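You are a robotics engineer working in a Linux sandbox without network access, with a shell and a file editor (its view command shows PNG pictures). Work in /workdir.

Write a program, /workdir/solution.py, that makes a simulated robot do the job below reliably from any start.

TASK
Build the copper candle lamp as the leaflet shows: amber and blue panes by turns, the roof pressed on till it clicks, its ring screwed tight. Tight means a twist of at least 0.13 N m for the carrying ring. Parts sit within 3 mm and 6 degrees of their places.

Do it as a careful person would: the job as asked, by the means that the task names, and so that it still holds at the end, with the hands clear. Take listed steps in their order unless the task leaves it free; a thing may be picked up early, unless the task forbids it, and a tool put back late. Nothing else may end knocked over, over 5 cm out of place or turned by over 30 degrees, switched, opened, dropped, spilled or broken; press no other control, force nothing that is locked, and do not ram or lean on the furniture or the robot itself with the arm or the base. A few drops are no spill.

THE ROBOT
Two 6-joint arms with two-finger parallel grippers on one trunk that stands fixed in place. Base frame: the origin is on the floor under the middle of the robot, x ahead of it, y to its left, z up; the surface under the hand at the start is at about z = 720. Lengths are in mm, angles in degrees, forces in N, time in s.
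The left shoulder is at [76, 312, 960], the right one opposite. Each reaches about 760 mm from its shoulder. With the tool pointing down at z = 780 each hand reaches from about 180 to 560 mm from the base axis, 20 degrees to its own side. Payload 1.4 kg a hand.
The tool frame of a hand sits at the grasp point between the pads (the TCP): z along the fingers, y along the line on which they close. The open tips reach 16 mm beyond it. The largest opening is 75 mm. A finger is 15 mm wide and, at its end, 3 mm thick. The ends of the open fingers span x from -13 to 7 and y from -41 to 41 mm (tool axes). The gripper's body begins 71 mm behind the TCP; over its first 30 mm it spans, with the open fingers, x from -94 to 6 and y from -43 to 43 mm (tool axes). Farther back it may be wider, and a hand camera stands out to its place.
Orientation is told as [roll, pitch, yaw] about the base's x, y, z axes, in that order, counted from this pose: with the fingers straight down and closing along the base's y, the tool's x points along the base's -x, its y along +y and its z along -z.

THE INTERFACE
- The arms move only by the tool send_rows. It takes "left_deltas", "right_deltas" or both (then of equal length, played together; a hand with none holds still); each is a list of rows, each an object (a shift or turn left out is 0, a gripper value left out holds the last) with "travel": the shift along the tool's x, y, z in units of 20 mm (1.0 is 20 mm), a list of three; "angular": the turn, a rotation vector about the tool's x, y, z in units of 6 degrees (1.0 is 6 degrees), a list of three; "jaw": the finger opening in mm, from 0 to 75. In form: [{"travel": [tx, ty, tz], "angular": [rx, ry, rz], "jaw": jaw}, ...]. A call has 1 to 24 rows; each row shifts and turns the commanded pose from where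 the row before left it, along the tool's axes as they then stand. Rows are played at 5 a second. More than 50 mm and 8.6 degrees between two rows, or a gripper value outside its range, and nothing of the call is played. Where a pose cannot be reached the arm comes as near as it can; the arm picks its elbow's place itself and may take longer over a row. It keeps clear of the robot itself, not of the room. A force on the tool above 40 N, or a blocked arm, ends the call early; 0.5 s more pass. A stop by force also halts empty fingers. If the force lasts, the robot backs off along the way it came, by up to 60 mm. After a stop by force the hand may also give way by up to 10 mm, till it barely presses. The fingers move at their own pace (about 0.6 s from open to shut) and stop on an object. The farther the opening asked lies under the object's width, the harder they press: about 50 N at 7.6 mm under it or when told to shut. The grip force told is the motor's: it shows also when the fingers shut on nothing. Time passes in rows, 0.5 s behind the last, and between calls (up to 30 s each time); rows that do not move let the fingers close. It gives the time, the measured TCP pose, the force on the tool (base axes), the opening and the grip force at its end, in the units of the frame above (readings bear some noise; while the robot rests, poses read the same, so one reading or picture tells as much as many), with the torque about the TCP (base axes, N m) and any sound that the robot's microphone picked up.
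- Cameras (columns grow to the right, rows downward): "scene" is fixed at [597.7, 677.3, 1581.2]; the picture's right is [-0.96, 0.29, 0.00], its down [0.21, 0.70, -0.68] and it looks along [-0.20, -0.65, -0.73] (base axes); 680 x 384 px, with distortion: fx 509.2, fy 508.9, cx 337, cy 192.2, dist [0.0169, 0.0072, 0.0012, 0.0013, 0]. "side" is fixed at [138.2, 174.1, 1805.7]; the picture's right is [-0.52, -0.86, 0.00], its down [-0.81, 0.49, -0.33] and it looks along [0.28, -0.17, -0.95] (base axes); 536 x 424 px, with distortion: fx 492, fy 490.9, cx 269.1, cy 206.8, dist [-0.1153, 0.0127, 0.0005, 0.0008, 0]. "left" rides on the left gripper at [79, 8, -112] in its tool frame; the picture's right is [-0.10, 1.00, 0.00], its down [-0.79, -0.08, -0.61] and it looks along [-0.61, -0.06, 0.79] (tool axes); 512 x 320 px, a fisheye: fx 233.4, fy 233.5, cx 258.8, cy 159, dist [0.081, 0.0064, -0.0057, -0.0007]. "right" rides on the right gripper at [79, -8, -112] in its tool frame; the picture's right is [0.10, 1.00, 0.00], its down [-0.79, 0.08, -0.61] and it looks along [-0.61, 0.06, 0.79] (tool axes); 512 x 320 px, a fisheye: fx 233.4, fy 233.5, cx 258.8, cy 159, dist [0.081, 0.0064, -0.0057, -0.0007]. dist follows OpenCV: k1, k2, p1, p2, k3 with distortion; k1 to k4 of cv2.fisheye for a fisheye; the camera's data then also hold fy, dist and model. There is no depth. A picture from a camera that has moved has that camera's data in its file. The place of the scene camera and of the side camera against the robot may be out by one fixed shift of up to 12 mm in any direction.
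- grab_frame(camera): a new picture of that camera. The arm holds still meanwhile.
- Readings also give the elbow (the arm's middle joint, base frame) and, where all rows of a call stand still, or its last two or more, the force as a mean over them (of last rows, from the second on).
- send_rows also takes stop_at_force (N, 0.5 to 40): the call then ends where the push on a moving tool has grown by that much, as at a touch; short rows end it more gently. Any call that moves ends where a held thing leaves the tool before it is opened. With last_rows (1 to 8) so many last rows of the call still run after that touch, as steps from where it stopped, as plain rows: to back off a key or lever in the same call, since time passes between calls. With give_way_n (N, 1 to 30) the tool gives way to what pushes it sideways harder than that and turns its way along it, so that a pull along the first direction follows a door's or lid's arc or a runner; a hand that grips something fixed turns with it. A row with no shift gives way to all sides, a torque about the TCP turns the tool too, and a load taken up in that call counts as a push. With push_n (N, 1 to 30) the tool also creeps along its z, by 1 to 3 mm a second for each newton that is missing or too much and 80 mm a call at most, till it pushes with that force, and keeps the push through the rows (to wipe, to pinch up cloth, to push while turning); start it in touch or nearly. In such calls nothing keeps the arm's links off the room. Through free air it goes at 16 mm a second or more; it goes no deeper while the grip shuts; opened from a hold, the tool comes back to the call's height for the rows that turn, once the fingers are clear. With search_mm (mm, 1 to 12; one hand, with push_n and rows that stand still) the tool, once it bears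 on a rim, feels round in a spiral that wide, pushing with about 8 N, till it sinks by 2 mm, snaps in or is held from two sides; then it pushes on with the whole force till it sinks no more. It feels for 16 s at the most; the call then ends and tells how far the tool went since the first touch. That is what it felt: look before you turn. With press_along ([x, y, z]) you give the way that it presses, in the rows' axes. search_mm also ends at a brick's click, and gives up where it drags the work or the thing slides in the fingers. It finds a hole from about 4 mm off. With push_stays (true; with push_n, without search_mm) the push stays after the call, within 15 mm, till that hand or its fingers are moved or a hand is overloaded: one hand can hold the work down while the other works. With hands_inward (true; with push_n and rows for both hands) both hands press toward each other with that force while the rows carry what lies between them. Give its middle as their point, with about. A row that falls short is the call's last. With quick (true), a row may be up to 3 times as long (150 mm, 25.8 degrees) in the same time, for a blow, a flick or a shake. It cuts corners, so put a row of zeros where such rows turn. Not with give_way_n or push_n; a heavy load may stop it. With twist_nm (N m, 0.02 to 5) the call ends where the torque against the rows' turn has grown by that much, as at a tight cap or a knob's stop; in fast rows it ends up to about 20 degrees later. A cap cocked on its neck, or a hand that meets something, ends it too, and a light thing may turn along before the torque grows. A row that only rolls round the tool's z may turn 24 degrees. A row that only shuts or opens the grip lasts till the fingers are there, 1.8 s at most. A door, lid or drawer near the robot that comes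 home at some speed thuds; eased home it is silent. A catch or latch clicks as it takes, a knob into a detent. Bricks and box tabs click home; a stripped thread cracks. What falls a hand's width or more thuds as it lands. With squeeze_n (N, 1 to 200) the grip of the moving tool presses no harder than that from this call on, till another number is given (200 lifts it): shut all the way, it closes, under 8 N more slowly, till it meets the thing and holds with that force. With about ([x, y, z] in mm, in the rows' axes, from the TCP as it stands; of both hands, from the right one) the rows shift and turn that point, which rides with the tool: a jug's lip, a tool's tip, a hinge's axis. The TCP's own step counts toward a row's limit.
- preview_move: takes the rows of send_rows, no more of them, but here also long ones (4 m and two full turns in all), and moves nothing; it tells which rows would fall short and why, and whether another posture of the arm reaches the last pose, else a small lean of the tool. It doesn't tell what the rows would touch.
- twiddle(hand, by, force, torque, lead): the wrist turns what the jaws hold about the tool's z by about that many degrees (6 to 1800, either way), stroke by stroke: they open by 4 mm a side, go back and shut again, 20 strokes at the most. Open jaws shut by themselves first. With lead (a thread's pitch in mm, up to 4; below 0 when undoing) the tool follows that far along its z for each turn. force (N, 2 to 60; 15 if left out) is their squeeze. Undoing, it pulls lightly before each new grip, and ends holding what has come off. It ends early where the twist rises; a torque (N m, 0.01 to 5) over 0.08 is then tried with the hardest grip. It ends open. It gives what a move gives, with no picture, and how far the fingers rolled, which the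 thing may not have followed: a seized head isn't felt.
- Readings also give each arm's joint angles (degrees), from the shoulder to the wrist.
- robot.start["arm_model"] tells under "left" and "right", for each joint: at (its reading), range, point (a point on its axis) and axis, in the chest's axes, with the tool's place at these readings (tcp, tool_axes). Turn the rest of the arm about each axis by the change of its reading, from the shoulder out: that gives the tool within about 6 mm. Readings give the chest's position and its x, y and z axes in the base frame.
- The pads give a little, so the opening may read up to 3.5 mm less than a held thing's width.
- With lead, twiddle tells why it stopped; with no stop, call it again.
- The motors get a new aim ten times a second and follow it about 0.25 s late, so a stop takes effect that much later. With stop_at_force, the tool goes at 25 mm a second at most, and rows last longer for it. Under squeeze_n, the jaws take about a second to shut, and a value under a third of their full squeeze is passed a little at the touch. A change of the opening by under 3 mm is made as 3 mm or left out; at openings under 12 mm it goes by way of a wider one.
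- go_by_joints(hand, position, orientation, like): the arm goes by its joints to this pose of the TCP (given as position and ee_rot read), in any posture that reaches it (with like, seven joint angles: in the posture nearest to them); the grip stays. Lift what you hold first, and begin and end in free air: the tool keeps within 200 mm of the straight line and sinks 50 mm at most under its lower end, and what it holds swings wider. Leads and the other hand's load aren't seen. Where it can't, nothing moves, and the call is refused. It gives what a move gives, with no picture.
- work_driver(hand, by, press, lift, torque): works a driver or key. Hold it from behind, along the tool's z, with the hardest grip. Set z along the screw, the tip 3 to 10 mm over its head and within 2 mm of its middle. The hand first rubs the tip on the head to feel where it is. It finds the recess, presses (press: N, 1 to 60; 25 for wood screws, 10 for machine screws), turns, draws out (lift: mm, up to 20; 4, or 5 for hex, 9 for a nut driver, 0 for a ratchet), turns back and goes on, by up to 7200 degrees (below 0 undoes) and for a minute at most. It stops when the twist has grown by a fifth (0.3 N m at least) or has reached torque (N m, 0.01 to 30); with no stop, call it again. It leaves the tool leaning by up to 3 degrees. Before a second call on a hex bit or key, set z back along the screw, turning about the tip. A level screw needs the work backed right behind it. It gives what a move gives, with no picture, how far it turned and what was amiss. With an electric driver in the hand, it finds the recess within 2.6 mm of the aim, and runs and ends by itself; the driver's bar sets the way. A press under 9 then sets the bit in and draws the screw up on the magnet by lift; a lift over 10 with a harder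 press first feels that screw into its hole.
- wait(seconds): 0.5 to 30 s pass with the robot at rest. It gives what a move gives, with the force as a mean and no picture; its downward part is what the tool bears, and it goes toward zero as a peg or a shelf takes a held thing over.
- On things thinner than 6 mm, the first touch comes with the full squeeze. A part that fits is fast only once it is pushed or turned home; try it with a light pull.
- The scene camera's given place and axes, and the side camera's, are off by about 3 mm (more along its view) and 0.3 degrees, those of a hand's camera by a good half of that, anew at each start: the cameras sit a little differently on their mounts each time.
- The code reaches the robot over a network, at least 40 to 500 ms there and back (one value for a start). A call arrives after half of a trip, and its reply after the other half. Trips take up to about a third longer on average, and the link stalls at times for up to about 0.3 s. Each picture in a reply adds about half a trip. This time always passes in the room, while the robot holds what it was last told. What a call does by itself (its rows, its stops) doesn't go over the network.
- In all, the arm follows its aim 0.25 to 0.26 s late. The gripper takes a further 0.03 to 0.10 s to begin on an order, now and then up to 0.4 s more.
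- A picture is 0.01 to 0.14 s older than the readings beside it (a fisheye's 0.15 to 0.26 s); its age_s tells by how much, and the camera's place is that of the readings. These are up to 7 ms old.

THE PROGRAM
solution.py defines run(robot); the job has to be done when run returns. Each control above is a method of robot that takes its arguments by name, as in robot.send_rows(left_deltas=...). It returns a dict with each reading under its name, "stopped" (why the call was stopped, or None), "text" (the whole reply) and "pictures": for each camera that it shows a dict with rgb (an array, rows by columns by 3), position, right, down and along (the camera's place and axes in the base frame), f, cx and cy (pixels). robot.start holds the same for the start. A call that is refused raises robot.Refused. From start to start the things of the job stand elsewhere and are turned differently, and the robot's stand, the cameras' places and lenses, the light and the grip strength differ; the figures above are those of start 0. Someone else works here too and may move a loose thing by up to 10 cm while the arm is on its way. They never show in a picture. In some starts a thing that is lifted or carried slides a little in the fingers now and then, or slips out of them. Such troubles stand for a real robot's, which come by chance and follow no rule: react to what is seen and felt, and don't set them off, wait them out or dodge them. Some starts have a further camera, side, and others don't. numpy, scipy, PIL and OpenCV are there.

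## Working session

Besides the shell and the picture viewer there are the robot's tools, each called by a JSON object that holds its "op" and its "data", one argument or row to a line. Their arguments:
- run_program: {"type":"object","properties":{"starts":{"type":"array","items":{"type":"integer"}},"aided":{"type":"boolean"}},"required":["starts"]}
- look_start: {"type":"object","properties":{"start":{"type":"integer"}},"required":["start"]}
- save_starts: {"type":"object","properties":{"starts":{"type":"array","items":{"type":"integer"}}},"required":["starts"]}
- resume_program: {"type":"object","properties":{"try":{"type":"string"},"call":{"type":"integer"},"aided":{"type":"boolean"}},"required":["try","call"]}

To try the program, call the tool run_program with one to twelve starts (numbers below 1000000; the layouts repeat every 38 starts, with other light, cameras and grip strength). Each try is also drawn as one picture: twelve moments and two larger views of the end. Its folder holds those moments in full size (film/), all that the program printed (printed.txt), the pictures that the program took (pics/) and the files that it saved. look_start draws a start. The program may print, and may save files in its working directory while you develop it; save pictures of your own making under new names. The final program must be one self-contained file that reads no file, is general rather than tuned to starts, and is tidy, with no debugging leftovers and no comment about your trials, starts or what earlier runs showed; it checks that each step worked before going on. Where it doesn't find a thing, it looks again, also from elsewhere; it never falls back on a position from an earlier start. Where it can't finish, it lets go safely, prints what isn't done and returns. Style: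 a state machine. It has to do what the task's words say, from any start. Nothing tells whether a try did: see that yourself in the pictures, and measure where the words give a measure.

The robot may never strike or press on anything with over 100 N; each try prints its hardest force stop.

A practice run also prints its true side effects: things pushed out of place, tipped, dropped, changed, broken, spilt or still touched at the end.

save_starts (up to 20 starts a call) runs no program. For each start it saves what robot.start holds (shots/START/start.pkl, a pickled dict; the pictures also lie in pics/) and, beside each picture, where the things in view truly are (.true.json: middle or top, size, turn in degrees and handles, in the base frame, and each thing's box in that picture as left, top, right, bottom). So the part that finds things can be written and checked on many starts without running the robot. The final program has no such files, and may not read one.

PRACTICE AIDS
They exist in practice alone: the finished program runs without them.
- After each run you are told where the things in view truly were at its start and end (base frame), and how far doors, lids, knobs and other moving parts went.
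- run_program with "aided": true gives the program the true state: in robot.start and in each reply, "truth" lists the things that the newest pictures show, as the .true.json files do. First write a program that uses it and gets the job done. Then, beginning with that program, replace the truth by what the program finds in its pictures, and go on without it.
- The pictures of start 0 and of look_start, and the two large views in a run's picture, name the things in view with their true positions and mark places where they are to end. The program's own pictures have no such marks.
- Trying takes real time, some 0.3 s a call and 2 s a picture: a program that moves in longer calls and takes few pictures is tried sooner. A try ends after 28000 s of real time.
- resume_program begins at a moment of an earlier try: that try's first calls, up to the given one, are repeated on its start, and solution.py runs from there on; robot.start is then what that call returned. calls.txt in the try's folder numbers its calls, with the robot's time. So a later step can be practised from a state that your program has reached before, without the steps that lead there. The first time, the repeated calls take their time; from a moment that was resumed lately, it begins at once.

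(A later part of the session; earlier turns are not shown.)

```bash
cd /workdir; cat src/b_shapes.py src/c_vision.py
```

```text
# ---------------------------------------------------------------- colours

def hue_saturation_value(image):
    return cv2.split(cv2.cvtColor(np.ascontiguousarray(image, np.float32), cv2.COLOR_RGB2HSV))


def copper(image):
    hue, saturation, value = hue_saturation_value(image)
    hue = wrap(hue)
    return ramp(hue, -8, 2) * ramp(hue, 29, 23) * ramp(saturation, 0.2, 0.4) * ramp(value, 0.05, 0.12)


def brass(image):
    hue, saturation, value = hue_saturation_value(image)
    return ramp(hue, 26, 34) * ramp(hue, 62, 54) * ramp(saturation, 0.3, 0.55) * ramp(value, 0.05, 0.12)


def wax(image):
    red, green, blue_ = np.moveaxis(image, -1, 0) + 0.02
    yellow = np.log((red + 2 * green) / (3 * blue_))
    likeness = ramp(yellow, 0.015, 0.1) + ramp(green, 1.06, 1.25) * ramp(yellow, -0.02, 0.03)
    return np.minimum(likeness, 1) * ramp(yellow, 0.36, 0.26) * ramp(green, 0.5, 0.65) * ramp(red / green, 1.3, 1.2)


def wax_or_white(image):
    _, saturation, value = hue_saturation_value(image)
    return 0.6 * wax(image) + 0.4 * ramp(saturation, 0.4, 0.25) * ramp(value, 0.4, 1.3)


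def warmth(image):
    return np.log((image[..., 0] + 0.03) / (image[..., 2] + 0.03))


def amber(image):
    """A pane is deep yellow while it stands and pale orange when it lies."""
    warm = warmth(image)
    yellow = warmth(image[..., [1, 1, 2]]) / np.maximum(warm, 0.1)
    pale = ramp(warm, 0.22, 0.34) * ramp(yellow, 0.4, 0.48) * ramp(yellow, 0.7, 0.6) * ramp(image[..., 0], 0.65, 0.85)
    return np.maximum(ramp(warm, 0.48, 0.72) * ramp(yellow, 0.49, 0.58), pale)


def blue(image):
    return ramp(warmth(image), -0.1, -0.45)


def yellowish(image):
    return ramp(image[..., 1] - image[..., 2], -0.6, 0.6) * 2


def bluish(image):
    return -yellowish(image)


def gripper_black(image):
    _, saturation, value = hue_saturation_value(image)
    return ramp(value, 0.62, 0.45) * np.maximum(ramp(saturation, 0.4, 0.3), ramp(value, 0.12, 0.05))


EDGE_COLOURS = {wax: wax_or_white, amber: yellowish, blue: bluish}


# ---------------------------------------------------------------- shapes of the parts

def disc(radius, z, corners=24):
    angles = np.arange(corners) * 2 * np.pi / corners
    return np.c_[radius * np.cos(angles), radius * np.sin(angles), np.full(corners, z)]


def lathed(*profile):
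    return np.vstack([disc(radius, z) for radius, z in profile])


def hexagonal(*profile):
    return np.vstack([disc(apothem / np.cos(np.pi / 6), z, 6) for apothem, z in profile])


def lattice(xs, ys, zs):
    return np.array(list(itertools.product(xs, ys, zs)), float)


def cylinder(radius, low, high, x=0.0, y=0.0):
    return [x, y, (low + high) / 2, 0, 0, (high - low) / 2, radius]


def block(xs, ys, zs):
    return [*np.mean([xs, ys, zs], axis=1), *np.ptp([xs, ys, zs], axis=1) / 2, 0]


def solid_distances(local, solids):
    """Signed distances of points (solid, point, xyz) to boxes with rounded upright edges."""
    beyond = np.abs(local - solids[:, None, :3]) - solids[:, None, 3:6]
    x, y, z = beyond[..., 0], beyond[..., 1], beyond[..., 2]
    flat = np.hypot(np.maximum(x, 0), np.maximum(y, 0)) + np.minimum(np.maximum(x, y), 0) - solids[:, None, 6]
    return np.hypot(np.maximum(flat, 0), np.maximum(z, 0)) + np.minimum(np.maximum(flat, z), 0)


class Shape:
    """A part as convex pieces (for its outline) and as solids (for keeping clear of it).

    rests are the ways in which it can lie on the table, each with its period in yaw.
    core are points inside it; halo are points in the free air beside it.
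    """

    def __init__(self, colour, pieces, solids, rests=(), core=(UP,), halo=(UP,)):
        self.colour, self.pieces, self.solids, self.rests = colour, pieces, np.array(solids, float), rests
        self.edge_colour, self.any_edge = EDGE_COLOURS.get(colour, colour), 0.4 if colour is wax else 0
        self.core, self.halo = np.vstack(core), np.vstack(halo)
        corners = np.vstack(pieces)
        self.centre = (corners.min(0) + corners.max(0)) / 2
        self.height = corners[:, 2].max()
        self.hull = corners[np.unique(np.round(corners / 6), axis=0, return_index=True)[1]]


POST_RADIUS, POST_TOP, SLOT_APOTHEM, FLOOR_HEIGHT = 60.4, 119.7, 53.6, 20.0
HOLDER_HEIGHT, CANDLE_HEIGHT, KNOB_TOP, STUD_TOP = 46.0, 56.0, 82.6, 91.0
EYE_CENTRE, EYE_RADIUS, EYE_WIRE, COLLAR_HEIGHT = 30.2, 16.1, 2.9, 11.6
PANE_WIDTH, PANE_HEIGHT, RACK_FLOOR, RACK_TOP = 53.0, 98.0, 8.0, 24.0
HOLDER_SEAT, CANDLE_SEAT, PANE_SEAT, ROOF_SEAT, RING_SEAT, THREAD_START = 13.0, 41.0, 20.0, 111.0, 195.0, 198.0
STANDING = np.eye(4)
PANE_FLIP, CANDLE_FLIP = (turn_about((0, 0, height / 2), (180, 0, 0)) for height in (PANE_HEIGHT, CANDLE_HEIGHT))


def frame_shape():
    section = [(66.5, 0), (61.2, 9.2), (54.2, 5.2), (54.2, -5.2), (61.2, -9.2)]
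    post = np.array([(x, y, z) for x, y in section for z in (5, POST_TOP)])
    pieces = [hexagonal((68, 0), (68, 3.8), (58.5, 16)), hexagonal((55.7, 1), (55.7, 32))]
    pieces += [apply(turn(z=60 * k), post) for k in range(6)]
    solids = [cylinder(76, 0, 12), cylinder(65, 0, 32)]
    solids += [cylinder(9, 0, POST_TOP, x, y) for x, y, _ in disc(POST_RADIUS, 0, 6)]
    core = [disc(POST_RADIUS, z, 6) for z in (48, 72, 96, 112)] + [disc(60, 8, 12), disc(25, 16, 6)]
    halo = [disc(92, 0, 18)] + [apply(turn(z=30), disc(64, z, 6)) for z in (96, 112)]
    return Shape(copper, pieces, solids, [(STANDING, 60)], core, halo)


def roof_shape():
    pieces = [hexagonal((60.6, 0), (60.6, 10)), hexagonal((69, 9.5), (69, 10.7), (46.7, 22.7)),
              hexagonal((46.7, 10), (46.7, 34.5), (34, 51.1), (7.8, 65.1)), lathed((13.8, 50), (13.8, KNOB_TOP))]
    solids = [cylinder(78, 0, 14), cylinder(62, 0, 24), cylinder(51, 0, 42), cylinder(35, 0, 56),
              cylinder(14, 0, KNOB_TOP), cylinder(3, 0, STUD_TOP)]
    core = [disc(70, 10, 6), disc(58, 16, 12), disc(40, 32, 6), disc(20, 48, 6), disc(4, 72, 3)]
    halo = [apply(turn(z=30), disc(79, 10, 6)), disc(90, 10, 18)]
    return Shape(copper, pieces, solids, [(STANDING, 60)], core, halo)


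def holder_shape():
    pieces = [lathed((19, 0), (19, 7), (6.5, 13)), lathed((6.5, 7), (6.5, 25)), lathed((15, 23.5), (15, HOLDER_HEIGHT))]
    lying = shift(z=19) @ turn(x=96)
    core = [disc(13, 4, 6), disc(10, 28, 4), disc(11, 40, 6)]
    return Shape(brass, pieces, [cylinder(19, 0, 12), cylinder(15, 0, HOLDER_HEIGHT)], [(STANDING, 1), (lying, 360)],
                 core, [disc(30, 0, 10), disc(26, 44, 10), disc(1, 60, 2)])


def candle_shape():
    lying = shift(z=11) @ turn(x=90)
    core = [disc(5, z, 4) for z in (8, 20, 32, 48)]
    halo = [disc(20, z, 8) for z in (0, 28, 56)] + [disc(1, 76, 2)]
    return Shape(wax, [lathed((11, 0), (11, CANDLE_HEIGHT))], [cylinder(11, 0, 61)], [(STANDING, 1), (lying, 180)], core, halo)


def ring_shape():
    def circle(radius, corners):
        return apply(shift(z=EYE_CENTRE) @ turn(x=90), disc(radius, 0, corners))

    wire = apply(shift(x=EYE_RADIUS) @ turn(x=90), disc(EYE_WIRE, 0, 10))
    link = np.vstack([wire, apply(turn(z=20), wire)])
    pieces = [lathed((10.7, 0), (10.7, COLLAR_HEIGHT))]
    pieces += [apply(shift(z=EYE_CENTRE) @ turn(x=90) @ turn(z=20 * k), link) for k in range(18)]
    solids = [cylinder(11, 0, COLLAR_HEIGHT), block((-19, 19), (-3, 3), (COLLAR_HEIGHT, 50))]
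    lying = shift(z=13) @ turn(x=102.5)
    core = [circle(EYE_RADIUS, 12), disc(6, 3, 4), disc(6, 9, 4)]
    halo = [circle(5, 6), circle(27, 12)[:7], lattice((-19, 19), (0,), (0, 6)), lattice((-6, 6), (0,), (-10,))]
    return Shape(brass, pieces, solids, [(lying, 360), (STANDING, 180)], core, halo)


def pane_shape(colour):
    half = PANE_WIDTH / 2
    sheet = lattice((-1.5, 1.5), (-half, half), (0, PANE_HEIGHT))
    lying = shift(z=1.5) @ turn(y=90)
    core = [lattice((0,), (-23, 0, 23), (4, 26, 49, 72, 94))]
    halo = [lattice((0,), (-31, 31), (4, 26, 49, 72, 94)), lattice((0,), (-23, 0, 23), (-5, 103))]
    shape = Shape(colour, [sheet], [block((-1.5, 1.5), (-half, half), (0, PANE_HEIGHT))], [(lying, 180)], core, halo)
    shape.hull = lattice((0,), np.linspace(-half, half, 5), np.linspace(0, PANE_HEIGHT, 6))
    return shape


FRAME, ROOF, HOLDER, CANDLE, RING = frame_shape(), roof_shape(), holder_shape(), candle_shape(), ring_shape()
ROOFED_FRAME = Shape(copper, FRAME.pieces + [piece + ROOF_SEAT * UP for piece in ROOF.pieces],
                     np.vstack([FRAME.solids, ROOF.solids + np.eye(7)[2] * ROOF_SEAT]), FRAME.rests,
                     [FRAME.core, ROOF.core + ROOF_SEAT * UP], [disc(92, 0, 18), ROOF.halo + ROOF_SEAT * UP])
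CUP_RIM = Shape(brass, [disc(15, HOLDER_HEIGHT, 36)], [])
PANE = {"amber": pane_shape(amber), "blue": pane_shape(blue)}
RACK = Shape(None, [lattice((-70, 70), (-85, 85), (0, RACK_TOP))], [block((-70, 70), (-85, 85), (0, RACK_TOP))])
RACK_SLOTS = {f"{colour} pane {row + 2}": shift(50 * row, 43 * side * (1 if row else -1), RACK_FLOOR)
              for colour, side in (("amber", -1), ("blue", 1)) for row in (-1, 0, 1)}


def filled_rack_shape(slots):
    """The rack is recognised by the blue panes in it."""
    sheet = lattice((-1.5, 1.5), (-PANE_WIDTH / 2, PANE_WIDTH / 2), (RACK_TOP - RACK_FLOOR, PANE_HEIGHT))
    core = lattice((0,), (-21, 0, 21), (24, 48, 72, 90))
    halo = np.vstack([lattice((0,), (-33, 33), (24, 48, 72, 90)), lattice((0,), (-21, 0, 21), (106,))])
    pieces, cores, halos = ([apply(slot, points) for slot in slots] for points in (sheet, core, halo))
    return Shape(blue, pieces, [], [(STANDING, 360)], cores, halos)


SHAPES = {"frame": FRAME, "roof": ROOF, "holder": HOLDER, "candle": CANDLE, "ring": RING, "rack": RACK,
          **{name: PANE[name.split()[0]] for name in RACK_SLOTS}}


# ---------------------------------------------------------------- seeing

EDGE_BIAS = 0.3
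ON_TABLE = (0.4, 0.4, 15, 15, 15, 1.6)
FREE = (8, 8, 8, 30, 30, 30)


def sample(image, pixels, border=cv2.BORDER_REPLICATE):
    pixels = pixels.astype(np.float32)
    return cv2.remap(image, pixels[..., 0], pixels[..., 1], cv2.INTER_LINEAR, borderMode=border)


def local_grey(rgb):
    """The colour that the grey table has in each part of a picture."""
    small = cv2.resize(rgb, None, fx=0.25, fy=0.25, interpolation=cv2.INTER_AREA).astype(np.float32) + 1
    top = small.max(2)
    pale = (top > 80) & (top < 245) & (np.ptp(small, axis=2) < 0.35 * top)
    usual = np.median(small[pale], axis=0) if pale.sum() > 200 else np.full(3, 150, np.float32)
    grey = usual
    for tolerance, blur in ((0.2, 14), (0.12, 8), (0.07, 6), (0.05, 5)):
        ratio = np.log(small / grey)
        weight = pale * np.exp(-(np.ptp(ratio, axis=2) / tolerance) ** 2 - (ratio.mean(2) / 0.25) ** 2)
        sums = cv2.GaussianBlur(np.dstack([small * weight[..., None], weight]), (0, 0), blur)
        grey = (sums[..., :3] + 0.02 * grey) / (sums[..., 3:] + 0.02)
    brightness = grey.mean(2, keepdims=True) / usual.mean()
    return cv2.resize(grey * np.clip(brightness, 0.85, 1.25) / brightness, rgb.shape[1::-1])


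class View:
    """A hand camera's picture, scaled so that the grey table is 1 in each colour."""

    def __init__(self, side, picture, calibration, play=0.0):
        self.side, self.calibration = side, calibration
        self.focal = np.array([picture["f"], picture["fy"]])
        self.middle = np.array([picture["cx"], picture["cy"]])
        self.distortion = picture["dist"]
        self.joints = solve_joints(side, picture_pose(picture) @ inverse(calibration.given_mount[side]))
        self.joints[0] -= play
        self.image = picture["rgb"].astype(np.float32) / local_grey(picture["rgb"])
        self.unhidden = 1 - cv2.dilate(cv2.medianBlur(gripper_black(self.image), 5), np.ones((3, 3)))

    @property
    def tool(self):
        return self.calibration.tool(self.side, self.joints)

    @property
    def camera(self):
        return self.tool @ self.calibration.mount(self.side)

    def pixels(self, local):
        """Where points given in the camera's own frame show in the picture."""
        radius = np.hypot(local[..., 0], local[..., 1]) + 1e-9
        angle = np.minimum(np.arctan2(radius, local[..., 2]), 1.4)
        bent = angle * (1 + angle ** 2 * np.polyval(self.distortion[::-1], angle ** 2))
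        return local[..., :2] * (bent / radius)[..., None] * self.focal + self.middle

    def without(self, things):
        """The same view, with the places where these things show counted as hidden."""
        mask, to_camera = np.zeros(self.unhidden.shape, np.uint8), inverse(self.camera)
        for thing in things:
            for piece in thing.shape.pieces:
                hull = cv2.convexHull(self.pixels(apply(to_camera @ thing.pose, piece)).astype(np.float32))
                cv2.fillConvexPoly(mask, np.round(hull).astype(np.int32), 1)
        view = copy.copy(self)
        view.unhidden = self.unhidden * (1 - cv2.dilate(mask, np.ones((5, 5))))
        return view

    def shown(self, pixels):
        """How far pixels lie in the picture and clear of the gripper."""
        return sample(self.unhidden, pixels.reshape(-1, 1, 2), cv2.BORDER_CONSTANT)[:, 0]


def silhouette(pieces, step=2.5, focal=466.0):
    """Points on the outline of convex pieces (camera frame), and the outline's direction there."""
    axis = unit(np.vstack(pieces).mean(0))
    right = unit(np.cross([0, 1, 0], axis))
    facing = np.array([right, np.cross(axis, right), axis]).T

    def flatten(points):
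        local = points @ facing
        return np.clip(focal * local[:, :2] / np.maximum(local[:, 2:], 5), -1200, 1200)

    flats = [flatten(piece) for piece in pieces]
    corner = np.vstack(flats).min(0) - 8
    mask = np.zeros((np.vstack(flats).max(0) + 9 - corner).astype(int)[::-1], np.uint8)
    starts, ends = [], []
    for piece, flat in zip(pieces, flats):
        order = cv2.convexHull(flat.astype(np.float32), returnPoints=False)[:, 0]
        cv2.fillConvexPoly(mask, np.round((flat[order] - corner) * 16).astype(np.int32), 1, shift=4)
        starts.append(piece[order])
        ends.append(piece[np.roll(order, -1)])
    starts, ends = np.vstack(starts), np.vstack(ends)
    sides = flatten(ends) - flatten(starts)
    run = np.r_[0, np.cumsum(np.linalg.norm(sides, axis=1))]
    marks = np.arange(step, run[-1], 2 * step)
    side = np.searchsorted(run, marks) - 1
    share = ((marks - run[side]) / np.diff(run)[side])[:, None]
    points = starts[side] + share * (ends - starts)[side]
    outward = unit(sides[side])[:, ::-1] * [1, -1]
    outer = np.ones(len(points), bool)
    for away in (2, 5):
        column, row = np.round(flatten(points) + away * outward - corner).astype(int).T
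        outer &= mask[row, column] == 0
    return points[outer], unit(ends - starts)[side][outer]


def nearest_edges(view, shape, pixels, normals, reach):
    """Offsets along the normals to where the shape's colour ends, and how distinct those edges are."""
    offsets = np.arange(-reach - 2.5, reach + 2.6, 0.5)
    line = pixels[:, None] + offsets[:, None] * normals[:, None]
    along = (normals[:, ::-1] * [1, -1])[:, None]
    profile = (2 * sample(view.image, line) + sample(view.image, line + along) + sample(view.image, line - along)) / 4
    share = shape.edge_colour(profile)
    slope = np.linalg.norm(profile[:, 6:-4] - profile[:, 4:-6], axis=2)
    offsets = offsets[5:-5]
    score = slope * np.clip(share[:, 1:-9] - share[:, 10:], shape.any_edge, 1) * (1 - gripper_black(profile[:, 10:]))
    score *= np.exp(-0.5 * (offsets / (0.9 * reach)) ** 2)
    rows, peak = np.arange(len(pixels))[:, None], score.argmax(1)
    for _ in range(3):
        peak = np.clip(peak, 1, len(offsets) - 2)
        before, at, after = slope[rows, peak[:, None] + [-1, 0, 1]].T
        summit = offsets[peak] + 0.5 * np.clip(0.5 * (before - after) / np.minimum(before - 2 * at + after, -1e-6), -1, 1)
        peak = peak + np.argmax([before, at, after], axis=0) - 1
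    return summit + EDGE_BIAS, ramp(score.max(1), 0.01, 0.04)


class Sighting:
    """A shape's pose, fitted to its outline in one view, starting from a guess.

    spread tells how sure the guess is: turns about and shifts along the given axes, or else upright ones through its middle.
    support counts the outline's points that lie on an edge, match is their share of the visible ones,
    and shown is the share of the outline that is visible.
    """

    def __init__(self, view, shape, guess, spread, reaches=(6, 4, 3, 2, 2), axes=None):
        self.view, self.shape, self.pose = view, shape, guess
        self.match = self.shown = self.support = 0.0
        axes = shift(*apply(guess, shape.centre)) if axes is None else axes
        both = np.kron(np.eye(2), axes[:3, :3])
        prior = both @ np.diag(np.array(spread, float) ** -2) @ both.T
        self.covariance = np.linalg.inv(prior)
        camera, centre, change = view.camera, axes[:3, 3], np.zeros(6)
        for reach in reaches:
            local = inverse(camera) @ self.pose
            points, ways = silhouette([apply(local, piece) for piece in shape.pieces])
            if len(points) < 8:
                return
            pixels = view.pixels(points)
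            flow = np.stack([view.pixels(points + step) - pixels for step in np.eye(3) * 0.01], axis=2) * 100
            normals = unit(np.einsum("nij,nj->ni", flow, ways))[:, ::-1] * [1, -1]
            offsets, distinct = nearest_edges(view, shape, pixels, normals, reach)
            shown = view.shown(pixels + 3 * normals) * view.shown(pixels - normals)
            push = np.einsum("ni,nij->nj", normals, flow) @ camera[:3, :3].T
            slope = np.c_[np.cross(apply(camera, points) - centre - change[3:], push) * np.pi / 180, push]
            step = np.zeros(6)
            for scale in np.maximum(0.5, reach / np.array([2, 4, 6, 8])):
                weight = distinct * shown / (1 + ((offsets - slope @ step) / scale) ** 2) ** 2 / max(scale, 0.7) ** 2
                information = slope.T @ (slope * weight[:, None]) + prior
                step = np.linalg.solve(information, slope.T @ (weight * offsets) - prior @ change)
            change += step
            self.pose = shift(*change[3:]) @ turn_about(centre, change[:3]) @ guess
        self.covariance = np.linalg.inv(information)
        on_edge = distinct * shown * (np.abs(offsets - slope @ step) < 1)
        self.shown, self.support = shown.mean(), on_edge.sum()
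        self.match = self.support / (shown.sum() + 5)


def colour_field(views, colour, front=0):
    """A function that tells, for rows of points, in what share of the views each has a colour.

    What shows against the floor before the table's front does not count.
    """
    maps = [(view, view.camera, np.dstack([colour(view.image) * view.unhidden, view.unhidden])) for view in views]

    def field(points):
        sums = 0
        for view, camera, image in maps:
            eye, rays = camera[:3, 3], points - camera[:3, 3]
            behind = eye[0] + rays[..., :1] * (TABLE - eye[2]) / np.minimum(rays[..., 2:], -1)
            sums = sums + sample(image, view.pixels(rays @ camera[:3, :3]), cv2.BORDER_CONSTANT) * (behind > front)
        return (sums[..., 0] + 0.05) / (sums[..., 1] + 0.2)
    return field


def propose(field, shape, rests, low, high, step, count, allowed=None):
    """The resting poses between two corners of the table that best fill a shape with its colour."""
    pad, layer_height, layers = int(130 / step), 6.0, {}
    xs, ys = (np.arange(a - pad * step, b + pad * step, step) for a, b in zip(low, high))
    floor = np.stack(np.meshgrid(xs, ys, [TABLE], indexing="ij"), axis=-1)[:, :, 0]

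    def filled(points):
        total = 0
        for i, j, k in np.round(points / [step, step, layer_height]).astype(int):
            if k not in layers:
                layers[k] = field(floor + UP * k * layer_height)
            total = total + layers[k][pad + i:len(xs) - pad + i, pad + j:len(ys) - pad + j]
        return total / len(points)

    poses = [shift(*-apply(turn(z=yaw) @ rest, shape.centre)[:2]) @ turn(z=yaw) @ rest
             for rest, period in rests for yaw in range(0, period, 10)]
    scores = np.array([filled(apply(each, shape.core)) - filled(apply(each, shape.halo)) for each in poses])
    spots = floor[pad:-pad, pad:-pad]
    best, which = scores.max(0), scores.argmax(0)
    if allowed:
        best[~allowed(spots.reshape(-1, 3)).reshape(best.shape)] = 0
    found = []
    while len(found) < count and best.max() > 0.08:
        cell = np.unravel_index(best.argmax(), best.shape)
        found.append((best[cell], shift(*spots[cell]) @ poses[which[cell]]))
        best[np.linalg.norm(spots - spots[cell], axis=2) < 20] = 0
    return found


def propose_askew(field, shape, low, high):
    """Like propose, but the best of all poses over the table: random ones are bettered in ever smaller steps."""
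    random = np.random.default_rng(0)
    points = np.vstack([shape.core, shape.halo]) - shape.centre

    def filled(turns, centres):
        placed = points @ turns.transpose(0, 2, 1) + centres[:, None]
        inside, beside = np.split(field(placed), [len(shape.core)], axis=1)
        return inside.mean(1) - beside.mean(1) - ramp(placed[:, :len(shape.core), 2].min(1), TABLE, TABLE - 20)

    centres = random.uniform([*low, TABLE], [*high, TABLE + 130], (20000, 3))
    centres = centres[np.argsort(-field(centres[:, None])[:, 0])[:600]]
    turns, tries = Rotation.random(len(centres), random).as_matrix(), 16
    for step, keep in zip(np.geomspace(14, 0.5, 40), np.geomspace(600, 12, 40).astype(int)):
        noise = random.normal(0, step, (len(centres), tries, 6)) * np.linspace(0, 1, tries)[:, None]
        changes = Rotation.from_rotvec(2.5 * noise[..., :3].reshape(-1, 3), degrees=True).as_matrix()
        turns, centres = changes @ turns.repeat(tries, 0), (centres[:, None] + noise[..., 3:]).reshape(-1, 3)
        scores = filled(turns, centres)
        best = np.arange(0, len(scores), tries) + scores.reshape(-1, tries).argmax(1)
        best = best[np.argsort(-scores[best])[:keep]]
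        turns, centres, scores = turns[best], centres[best], scores[best]
    return scores[0], pose(turns[0], centres[0]) @ shift(*-shape.centre)
```

```bash
cd /workdir; cat src/f_plan.py
```

```text
# ---------------------------------------------------------------- planning

STANDOFF = shift(z=-55)
ALL_ROUND = range(0, 360, 15)
SLOTS = [turn(z=30 + 60 * k) @ shift(SLOT_APOTHEM, 0, PANE_SEAT) for k in range(6)]
MEETINGS = np.random.default_rng(0).uniform((300, -200, 830, 0, 0, -120), (480, 200, 1000, 110, 75, 120), (1500, 6))
FIRST_STROKE = 90
HANDY = 0.2


class Handling:
    """How a part is held and where it goes.

    grips are tool poses in the part's frame, seats its poses in the lamp's frame.
    lift takes it clear of where it stood; hover is the height over its seat at which it clears the posts,
    and entry the height at which it begins to go in.
    dip is how much farther the fingers feel their way before they shut.
    """

    def __init__(self, grips, width, squeeze, seats=(), lift=30, hover=30, entry=0.0, dip=0.0):
        self.grips, self.width, self.squeeze, self.seats = grips, width, squeeze, seats
        self.lift, self.hover, self.entry, self.dip = lift, hover, entry, dip
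        self.gape = min(width + 20, 66)


def grips_at(point, yaws, leans):
    """Tool poses, in a part's own frame, that bring the pads to either side of a point."""
    return [tool_pose(point, yaw, lean) @ shift(*-PAD) for yaw in yaws for lean in leans]


def grips_across(height, beside, asides, leans):
    """Grips from the side on a part's axis, for when it lies on the table."""
    return [shift(z=height) @ turn(z=aside) @ turn(x=-90) @ grip
            for aside in asides for grip in grips_at((0, 0, beside), (90, -90), leans)]


def grips_over_face(heights, leans):
    """Grips that bring the fingertips to a pane's two edges, just clear of either face."""
    return [shift(z=height) @ turn(z=face) @ turn(y=90) @ tool_pose((0, 0, 3 + abs(lean) / 8), yaw, lean) @ shift(*-TIP)
            for height, face, yaw, lean in itertools.product(heights, (0, 180), (0, 180), leans)]


def seats_at(height, step):
    return [shift(z=height) @ turn(z=yaw) for yaw in range(0, 360, step)]


POST_GRIPS = [turn(z=60 * k) @ grip for k in range(6) for grip in grips_at((POST_RADIUS, 0, 106), (0, 180), (0, 12, 24, 36))]
HANDLING = {
    FRAME: Handling(POST_GRIPS, 18, 60, lift=5),
    HOLDER: Handling(grips_at((0, 0, 41), ALL_ROUND, (-36, -20, 0, 18, 24, 30, 36, 46)), 30, 35, seats_at(HOLDER_SEAT, 5),
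                     hover=122, entry=FLOOR_HEIGHT - HOLDER_SEAT),
    CANDLE: Handling(grips_at((0, 0, 38), ALL_ROUND, (-36, -20, 0, 10, 18, 26, 34, 46)), 22, 30, seats_at(CANDLE_SEAT, 5),
                     hover=94, entry=HOLDER_SEAT + HOLDER_HEIGHT - CANDLE_SEAT),
    ROOF: Handling(grips_at((0, 0, 74), range(0, 360, 10), (0, 15, 25, 35, 45)), 28, 60, seats_at(ROOF_SEAT, 60),
                   entry=POST_TOP - ROOF_SEAT),
    ROOFED_FRAME: Handling(grips_at((0, 0, ROOF_SEAT + 75), range(0, 360, 10), (10, 17, 24)), 28, 60, lift=40),
    RING: Handling(grips_at((0, 0, EYE_CENTRE + 4), (0, 180), (10, 20, 30, 40)), 2 * EYE_WIRE, 40, seats_at(RING_SEAT, 10),
                   lift=42, entry=ROOF_SEAT + STUD_TOP - RING_SEAT),
    **{shape: Handling(grips_at((0, 0, PANE_HEIGHT - 8), (0, 180), (0, 8, 16, 24, 32)), PANE_WIDTH, 18,
                       lift=100, hover=114, entry=POST_TOP - PANE_SEAT) for shape in PANE.values()},
}
LYING = {
    HOLDER: Handling(grips_across(3, 0, (-16, 0, 16), range(-36, 37, 12)), 38, 35),
    CANDLE: Handling(grips_across(9, 3, (-16, 0, 16), range(-36, 37, 12)), 22, 30),
    RING: Handling(grips_across(1.5, 3, (-16, 0, 16), range(-48, 61, 12)), 22, 40),
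    **{shape: Handling(grips_over_face((19, 34, 49, 64, 79), range(-30, 46, 15)), PANE_WIDTH, 18, lift=45, dip=9)
       for shape in PANE.values()},
}
RING_BY_RIM = Handling(grips_at((0, 0, EYE_CENTRE), (90, 270), (10, 20, 30, 40)), 2 * (EYE_RADIUS + EYE_WIRE) - 1, 40, lift=46)

Plan = collections.namedtuple("Plan", "rating name arm grip seats meeting spot", defaults=(0,) + (None,) * 6)


def best_of(plans):
    return max([Plan(), *plans], key=lambda plan: plan.rating)


def handling_of(thing):
    return (LYING if thing.lying else HANDLING)[thing.shape]


def drop_height(shape, hand):
    """How high over its seat a part is let go: a pane as low as the fingertips stay above the posts."""
    return POST_TOP + 7 - apply(hand, TIP)[2] if shape in PANE.values() else 0


def comfort(arm, tools, free_space):
    """How well an arm passes through some poses, from 0 to 1; below zero if it can't."""
    joints = [arm.joints_for(tool) for tool in tools]
    margin = min(joint_margin(each) for each in joints) - 1
    if margin < 0:
        return margin
    room = np.min([free_space(each) for each in joints]) - 1
    if room < 0:
        return room
    untried = 1 - 0.8 * max(map(arm.shuns, tools))
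    return untried * np.sqrt(min(margin, 25) / 25 * min(room, 12) / 12) * np.cos(np.radians(joints[0][5]) / 3)


class Planner:
    """Chooses arms, grips and places."""

    def __init__(self, job):
        self.arms, self.room, self.things = list(job.arms.values()), job.room, job.room.things

    def rate_pick(self, arm, name):
        """A function that rates a grip on a thing where it stands."""
        thing = self.things[name]
        handling = handling_of(thing)
        free_space, when_shut = (arm.gauge(opening, ignore=(name,), alone=True) for opening in (handling.gape, handling.width - 4))

        def rate(grip):
            tool = thing.pose @ grip
            rating = comfort(arm, [tool, tool @ STANDOFF, shift(z=handling.lift) @ tool], free_space)
            return rating if rating > 0 and when_shut(arm.joints_for(tool)).min() > 0 else 0
        return rate

    def rate_place(self, arm, name):
        """A function that rates a grip and a seat for putting a part in."""
        frame, shape = self.things["frame"].pose, SHAPES[name]
        handling = HANDLING[shape]
        free_space, known = arm.gauge(handling.width + 8, ignore=(name,), alone=True), {}

        def rate(grip, seat):
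            hand = seat @ grip
            key = tuple(np.round(hand, 2).ravel())
            if key not in known:
                moves = [shift(z=z) for z in np.linspace(drop_height(shape, hand), handling.hover, 4)]
                if shape is RING:
                    moves += [turn(z=-share * FIRST_STROKE) for share in (0.5, 1)]
                between_posts = shape in (HOLDER, CANDLE) and abs(wrap(bearing(hand[:3, 1]), 60)) > 8
                known[key] = 0 if between_posts else max(comfort(arm, [frame @ move @ hand for move in moves], free_space), 0)
            return known[key]
        return rate

    def picks(self, name):
        """All the ways of picking a thing up."""
        grips = handling_of(self.things[name]).grips
        plans = [Plan(rating, name, arm, grip) for arm in self.arms
                 for grip, rating in zip(grips, map(self.rate_pick(arm, name), grips))]
        return [plan for plan in plans if plan.rating > 0]

    def fitting(self, name, seats):
        """The best way of taking a part to one of its seats."""
        rates = {arm: self.rate_place(arm, name) for arm in self.arms}

        def placing(arm, grip):
            return max(rates[arm](grip, seat) for seat in seats)

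        if not self.things[name].lying:
            return best_of(plan._replace(rating=plan.rating * placing(plan.arm, plan.grip), seats=seats)
                           for plan in self.picks(name))
        ends = (STANDING, PANE_FLIP) if name in RACK_SLOTS else (STANDING,)
        takes = {arm: [Plan(placing(arm, grip), name, arm, end @ grip) for grip in HANDLING[SHAPES[name]].grips for end in ends]
                 for arm in self.arms}
        plans = [plan._replace(rating=plan.rating * best_of(takes[plan.arm.other]).rating) for plan in self.picks(name)]
        for plan in sorted(plans, key=lambda plan: -plan.rating):
            meeting = self.meeting(plan, takes[plan.arm.other])
            if meeting:
                return plan._replace(seats=seats, meeting=meeting)
        return Plan()

    def meeting(self, pick, takes):
        """The giver's pose and the taker's grip for passing a part from hand to hand; None if there are none."""
        giver, taker = pick.arm, pick.arm.other
        gapes = LYING[SHAPES[pick.name]].gape, HANDLING[SHAPES[pick.name]].gape
        hand = hand_spheres(pick.grip, gapes[0])
        takes = [take for take in takes if take.rating > 0 and spheres_apart(hand, hand_spheres(take.grip, gapes[1])) > 4]
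        inward, choices = -np.sign(SHOULDER[giver.side][1]), []
        for *at, yaw, lean, roll in MEETINGS if takes else ():
            tool = tool_pose(at, inward * yaw, lean) @ turn(z=roll)
            margin = min(giver.margin(tool, tool @ STANDOFF), 25)
            for take in takes if margin > 8 else ():
                other = tool @ inverse(pick.grip) @ take.grip
                score = take.rating * min(margin, taker.margin(other, other @ STANDOFF) - 3) * (1300 - at[2])
                choices.append((score, tool, other, take.grip))
        distances = self.room.gauge()
        for score, tool, other, grip in sorted(choices, key=lambda choice: -choice[0]):
            both = giver.spheres(giver.joints_for(tool), gapes[0]), taker.spheres(taker.joints_for(other), gapes[1])
            if score > 0 and spheres_apart(*both) > 3 and all((distances(centres) - radii).min() > 35 for centres, radii in both):
                return tool, grip
        return None

    def pane(self, left):
        """The plan for the handiest pane of the colour that is due, rated by the hardest of all that are left."""
        filled = {round((bearing(self.things[name].place[:3, 3]) - 30) / 60) % 6: name for name in RACK_SLOTS if name not in left}
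        orders = [list(zip(left, order)) for order in itertools.permutations(set(range(6)) - set(filled))
                  if len({(k + ("blue" in name)) % 2 for k, name in [*zip(order, left), *filled.items()]}) == 1]
        plans = {(name, k): self.fitting(name, [SLOTS[k], SLOTS[k] @ turn(z=180)]) for name, k in set().union(*orders)}
        best = max(([plans[pair] for pair in order] for order in orders), key=lambda scheme: sorted(plan.rating for plan in scheme))
        due = best_of(plan for plan in best if SHAPES.get(plan.name) is SHAPES[left[0]])
        return due._replace(rating=min(plan.rating for plan in best))

    def part(self, left):
        """The plan for the first of the parts that are left."""
        if left[0] not in RACK_SLOTS:
            return self.fitting(left[0], HANDLING[SHAPES[left[0]]].seats)
        plan = self.pane([name for name in left if name in RACK_SLOTS])
        if self.can_slide(left) and plan.rating > 0:
            rating = min(plan.rating, self.outlook("roof"), self.outlook("ring"), 2 * HANDY)
            return plan._replace(rating=rating * 0.4 ** self.drawbacks())
        return plan

    @staticmethod
    def can_slide(left):
        """The frame is slid by a post, which the fingers can't get round once panes are in."""
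        return set(RACK_SLOTS) <= set(left)

    def outlook(self, name):
        """How well the handier arm could put a part in, wherever that part now stands."""
        handling = HANDLING[SHAPES[name]]
        return max(rate(grip, seat) for rate in (self.rate_place(arm, name) for arm in self.arms)
                   for grip in handling.grips for seat in handling.seats)

    def drawbacks(self):
        """Counts one if the lamp would stand too far off for either hand to turn its ring, and one if it would block that ring."""
        frame = self.things["frame"]
        far = max(np.linalg.norm((frame.centre - shoulder)[:2]) for shoulder in SHOULDER.values()) > 535
        frame.shape = ROOFED_FRAME
        blocked = best_of(self.picks("ring")).rating < HANDY
        frame.shape = FRAME
        return int(far) + int(blocked)

    def pressing(self):
        """The plan for pressing on the roof's knob: the wrist gives the least where the hand leans the least."""
        plan = best_of(pick._replace(rating=pick.rating * pick.grip[2, 2] ** 16) for pick in self.picks("frame"))
        if plan.arm is None:
            raise Trouble("no hand can press the roof on")
        return plan._replace(name="roof", seats=HANDLING[ROOF].seats)

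    def stroke(self, snug):
        """The arm, handling, grip and angle for the next turn of the ring; a snug one would slip in a grip on its rim."""
        ring, strokes = self.things["ring"].pose, []
        for arm, handling in itertools.product(self.arms, [HANDLING[RING]] + [RING_BY_RIM] * (not snug)):
            free_space = arm.gauge(handling.gape, ignore=("ring",), alone=True)
            for grip in handling.grips:
                rating, way = 1, gap(arm.pose, ring @ grip)[0]
                for angle in range(0, 181, 15):
                    tool = ring @ turn(z=-angle) @ grip
                    rating = min(rating, comfort(arm, [tool, shift(z=handling.lift) @ tool], free_space))
                    if rating > 0 and angle >= 30:
                        strokes.append((angle * rating / (200 + way), arm, handling, grip, angle))
        if not strokes:
            raise Trouble("no hand can turn the ring")
        return max(strokes, key=lambda stroke: stroke[0])[1:]

    # -- handier places

    def free_spots(self, shape, ignore=()):
        """Points of the table near the robot that have room for a shape, in mixed order but the cramped ones last."""
        spots = lattice(np.arange(max(self.room.front + 40, 280), 560, 20), np.arange(self.room.right + 110, 320, 20), (TABLE,))
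        spots = np.random.default_rng(0).permutation(spots)
        room = self.room.gauge(ignore=("table", *ignore))(spots + 10 * UP).min(0) - np.ptp(shape.hull, axis=0)[:2].max() / 2
        return spots[room > 15][np.argsort(-np.minimum(room[room > 15], 45), kind="stable")]

    def free_place(self, arm, like, further=()):
        """A pose over a free spot, as high and as tilted as another, to which an arm can bring its part; None if there is none."""
        shape, grip, free_space = arm.held.shape, inverse(arm.held.place), arm.gauge(arm.reading("opening") + 10)
        places = [shift(*spot[:2]) @ turn(z=yaw) @ shift(*-apply(like, shape.centre)[:2]) @ like
                  for spot in self.free_spots(shape) for yaw in (0, 45, -45)]
        return next((where for where in [*places, *further]
                     if comfort(arm, [where @ grip, shift(z=30) @ where @ grip], free_space) > 0.05), None)

    def moving(self, left):
        """A way of setting the next part down where it is handier."""
        if left[0] in RACK_SLOTS:
            return Plan()
        thing, picks = self.things[left[0]], self.picks(left[0])
        here, middle, best = thing.pose, thing.centre, Plan()
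        for spot, yaw in zip(self.free_spots(thing.shape, left[:1])[:25], itertools.cycle((0, 40, -40, 80, -80))):
            thing.pose = shift(*spot[:2]) @ turn(z=yaw) @ shift(*-middle[:2]) @ here
            rates = {arm: self.rate_pick(arm, left[0]) for arm in self.arms}
            plan = best_of(pick._replace(rating=pick.rating * rates[pick.arm](pick.grip), spot=thing.pose) for pick in picks)
            if plan.rating > best.rating:
                best = best_of([best, plan._replace(rating=plan.rating * self.part(left).rating)])
            if best.rating > HANDY:
                break
        thing.pose = here
        return best

    def frame_spots(self):
        """Free places that the frame can be slid to, the handiest first."""
        frame = self.things["frame"]
        here = frame.pose[:3, 3] * [1, 1, 0] + TABLE * UP
        others = {name: thing for name, thing in self.things.items() if frame not in (thing, thing.parent)}
        distances = solids_gauge([(thing.pose, thing.shape.solids) for thing in others.values()])
        spots = lattice(np.arange(max(self.room.front + 72, 290), 560, 8), np.arange(-200, 280, 8), (TABLE,))
        room = distances(np.linspace(here, spots, 15).reshape(-1, 3) + 10 * UP).reshape(15, -1)
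        free = (room[-1] > 92) & (room.min(0) > min(86, room[0, 0] - 1))
        far = {side: np.linalg.norm((spots - shoulder)[:, :2], axis=1) for side, shoulder in SHOULDER.items()}
        cost = np.maximum(far["left"] - 400, 0) + np.maximum(far["right"] - 510, 0) + 0.1 * np.linalg.norm(spots - here, axis=1)
        for name in others.keys() & {"holder", "candle", "ring"}:
            cost += np.maximum(150 - np.linalg.norm(spots - others[name].centre, axis=1), 0)
        yaw = bearing(frame.pose[:3, 0])
        return [shift(*spot) @ turn(z=yaw + wrap(bearing(spot - SHOULDER["left"]) + 30 - yaw, 60))
                for spot in spots[free][np.argsort(cost[free])][:40:4]]

    def sliding(self, left):
        """A way of sliding the frame to a handier place, rated by the plan for the next part from there."""
        frame, picks = self.things["frame"], self.picks("frame") if self.can_slide(left) else []
        inside = [name for name, thing in self.things.items() if frame in (thing, thing.parent)]
        free_space = {arm: arm.gauge(HANDLING[FRAME].gape, ignore=inside, alone=True) for arm in self.arms}
        here, best, blocked = frame.pose, Plan(), not self.picks(left[0])
        for spot in self.frame_spots():
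            way = [between(here, spot, share) for share in (0.3, 0.6, 1)] + [shift(z=30) @ spot]
            eases = (comfort(pick.arm, [each @ pick.grip for each in way], free_space[pick.arm]) for pick in picks)
            plan = best_of(pick._replace(rating=pick.rating * ease) for pick, ease in zip(picks, eases))
            if plan.rating > 0:
                frame.pose = spot
                rating = self.part(left).rating or 0.04 * bool(blocked and self.picks(left[0]))
                best = best_of([best, plan._replace(rating=rating, spot=spot)])
                frame.pose = here
                if best.rating > HANDY:
                    break
        return best
```

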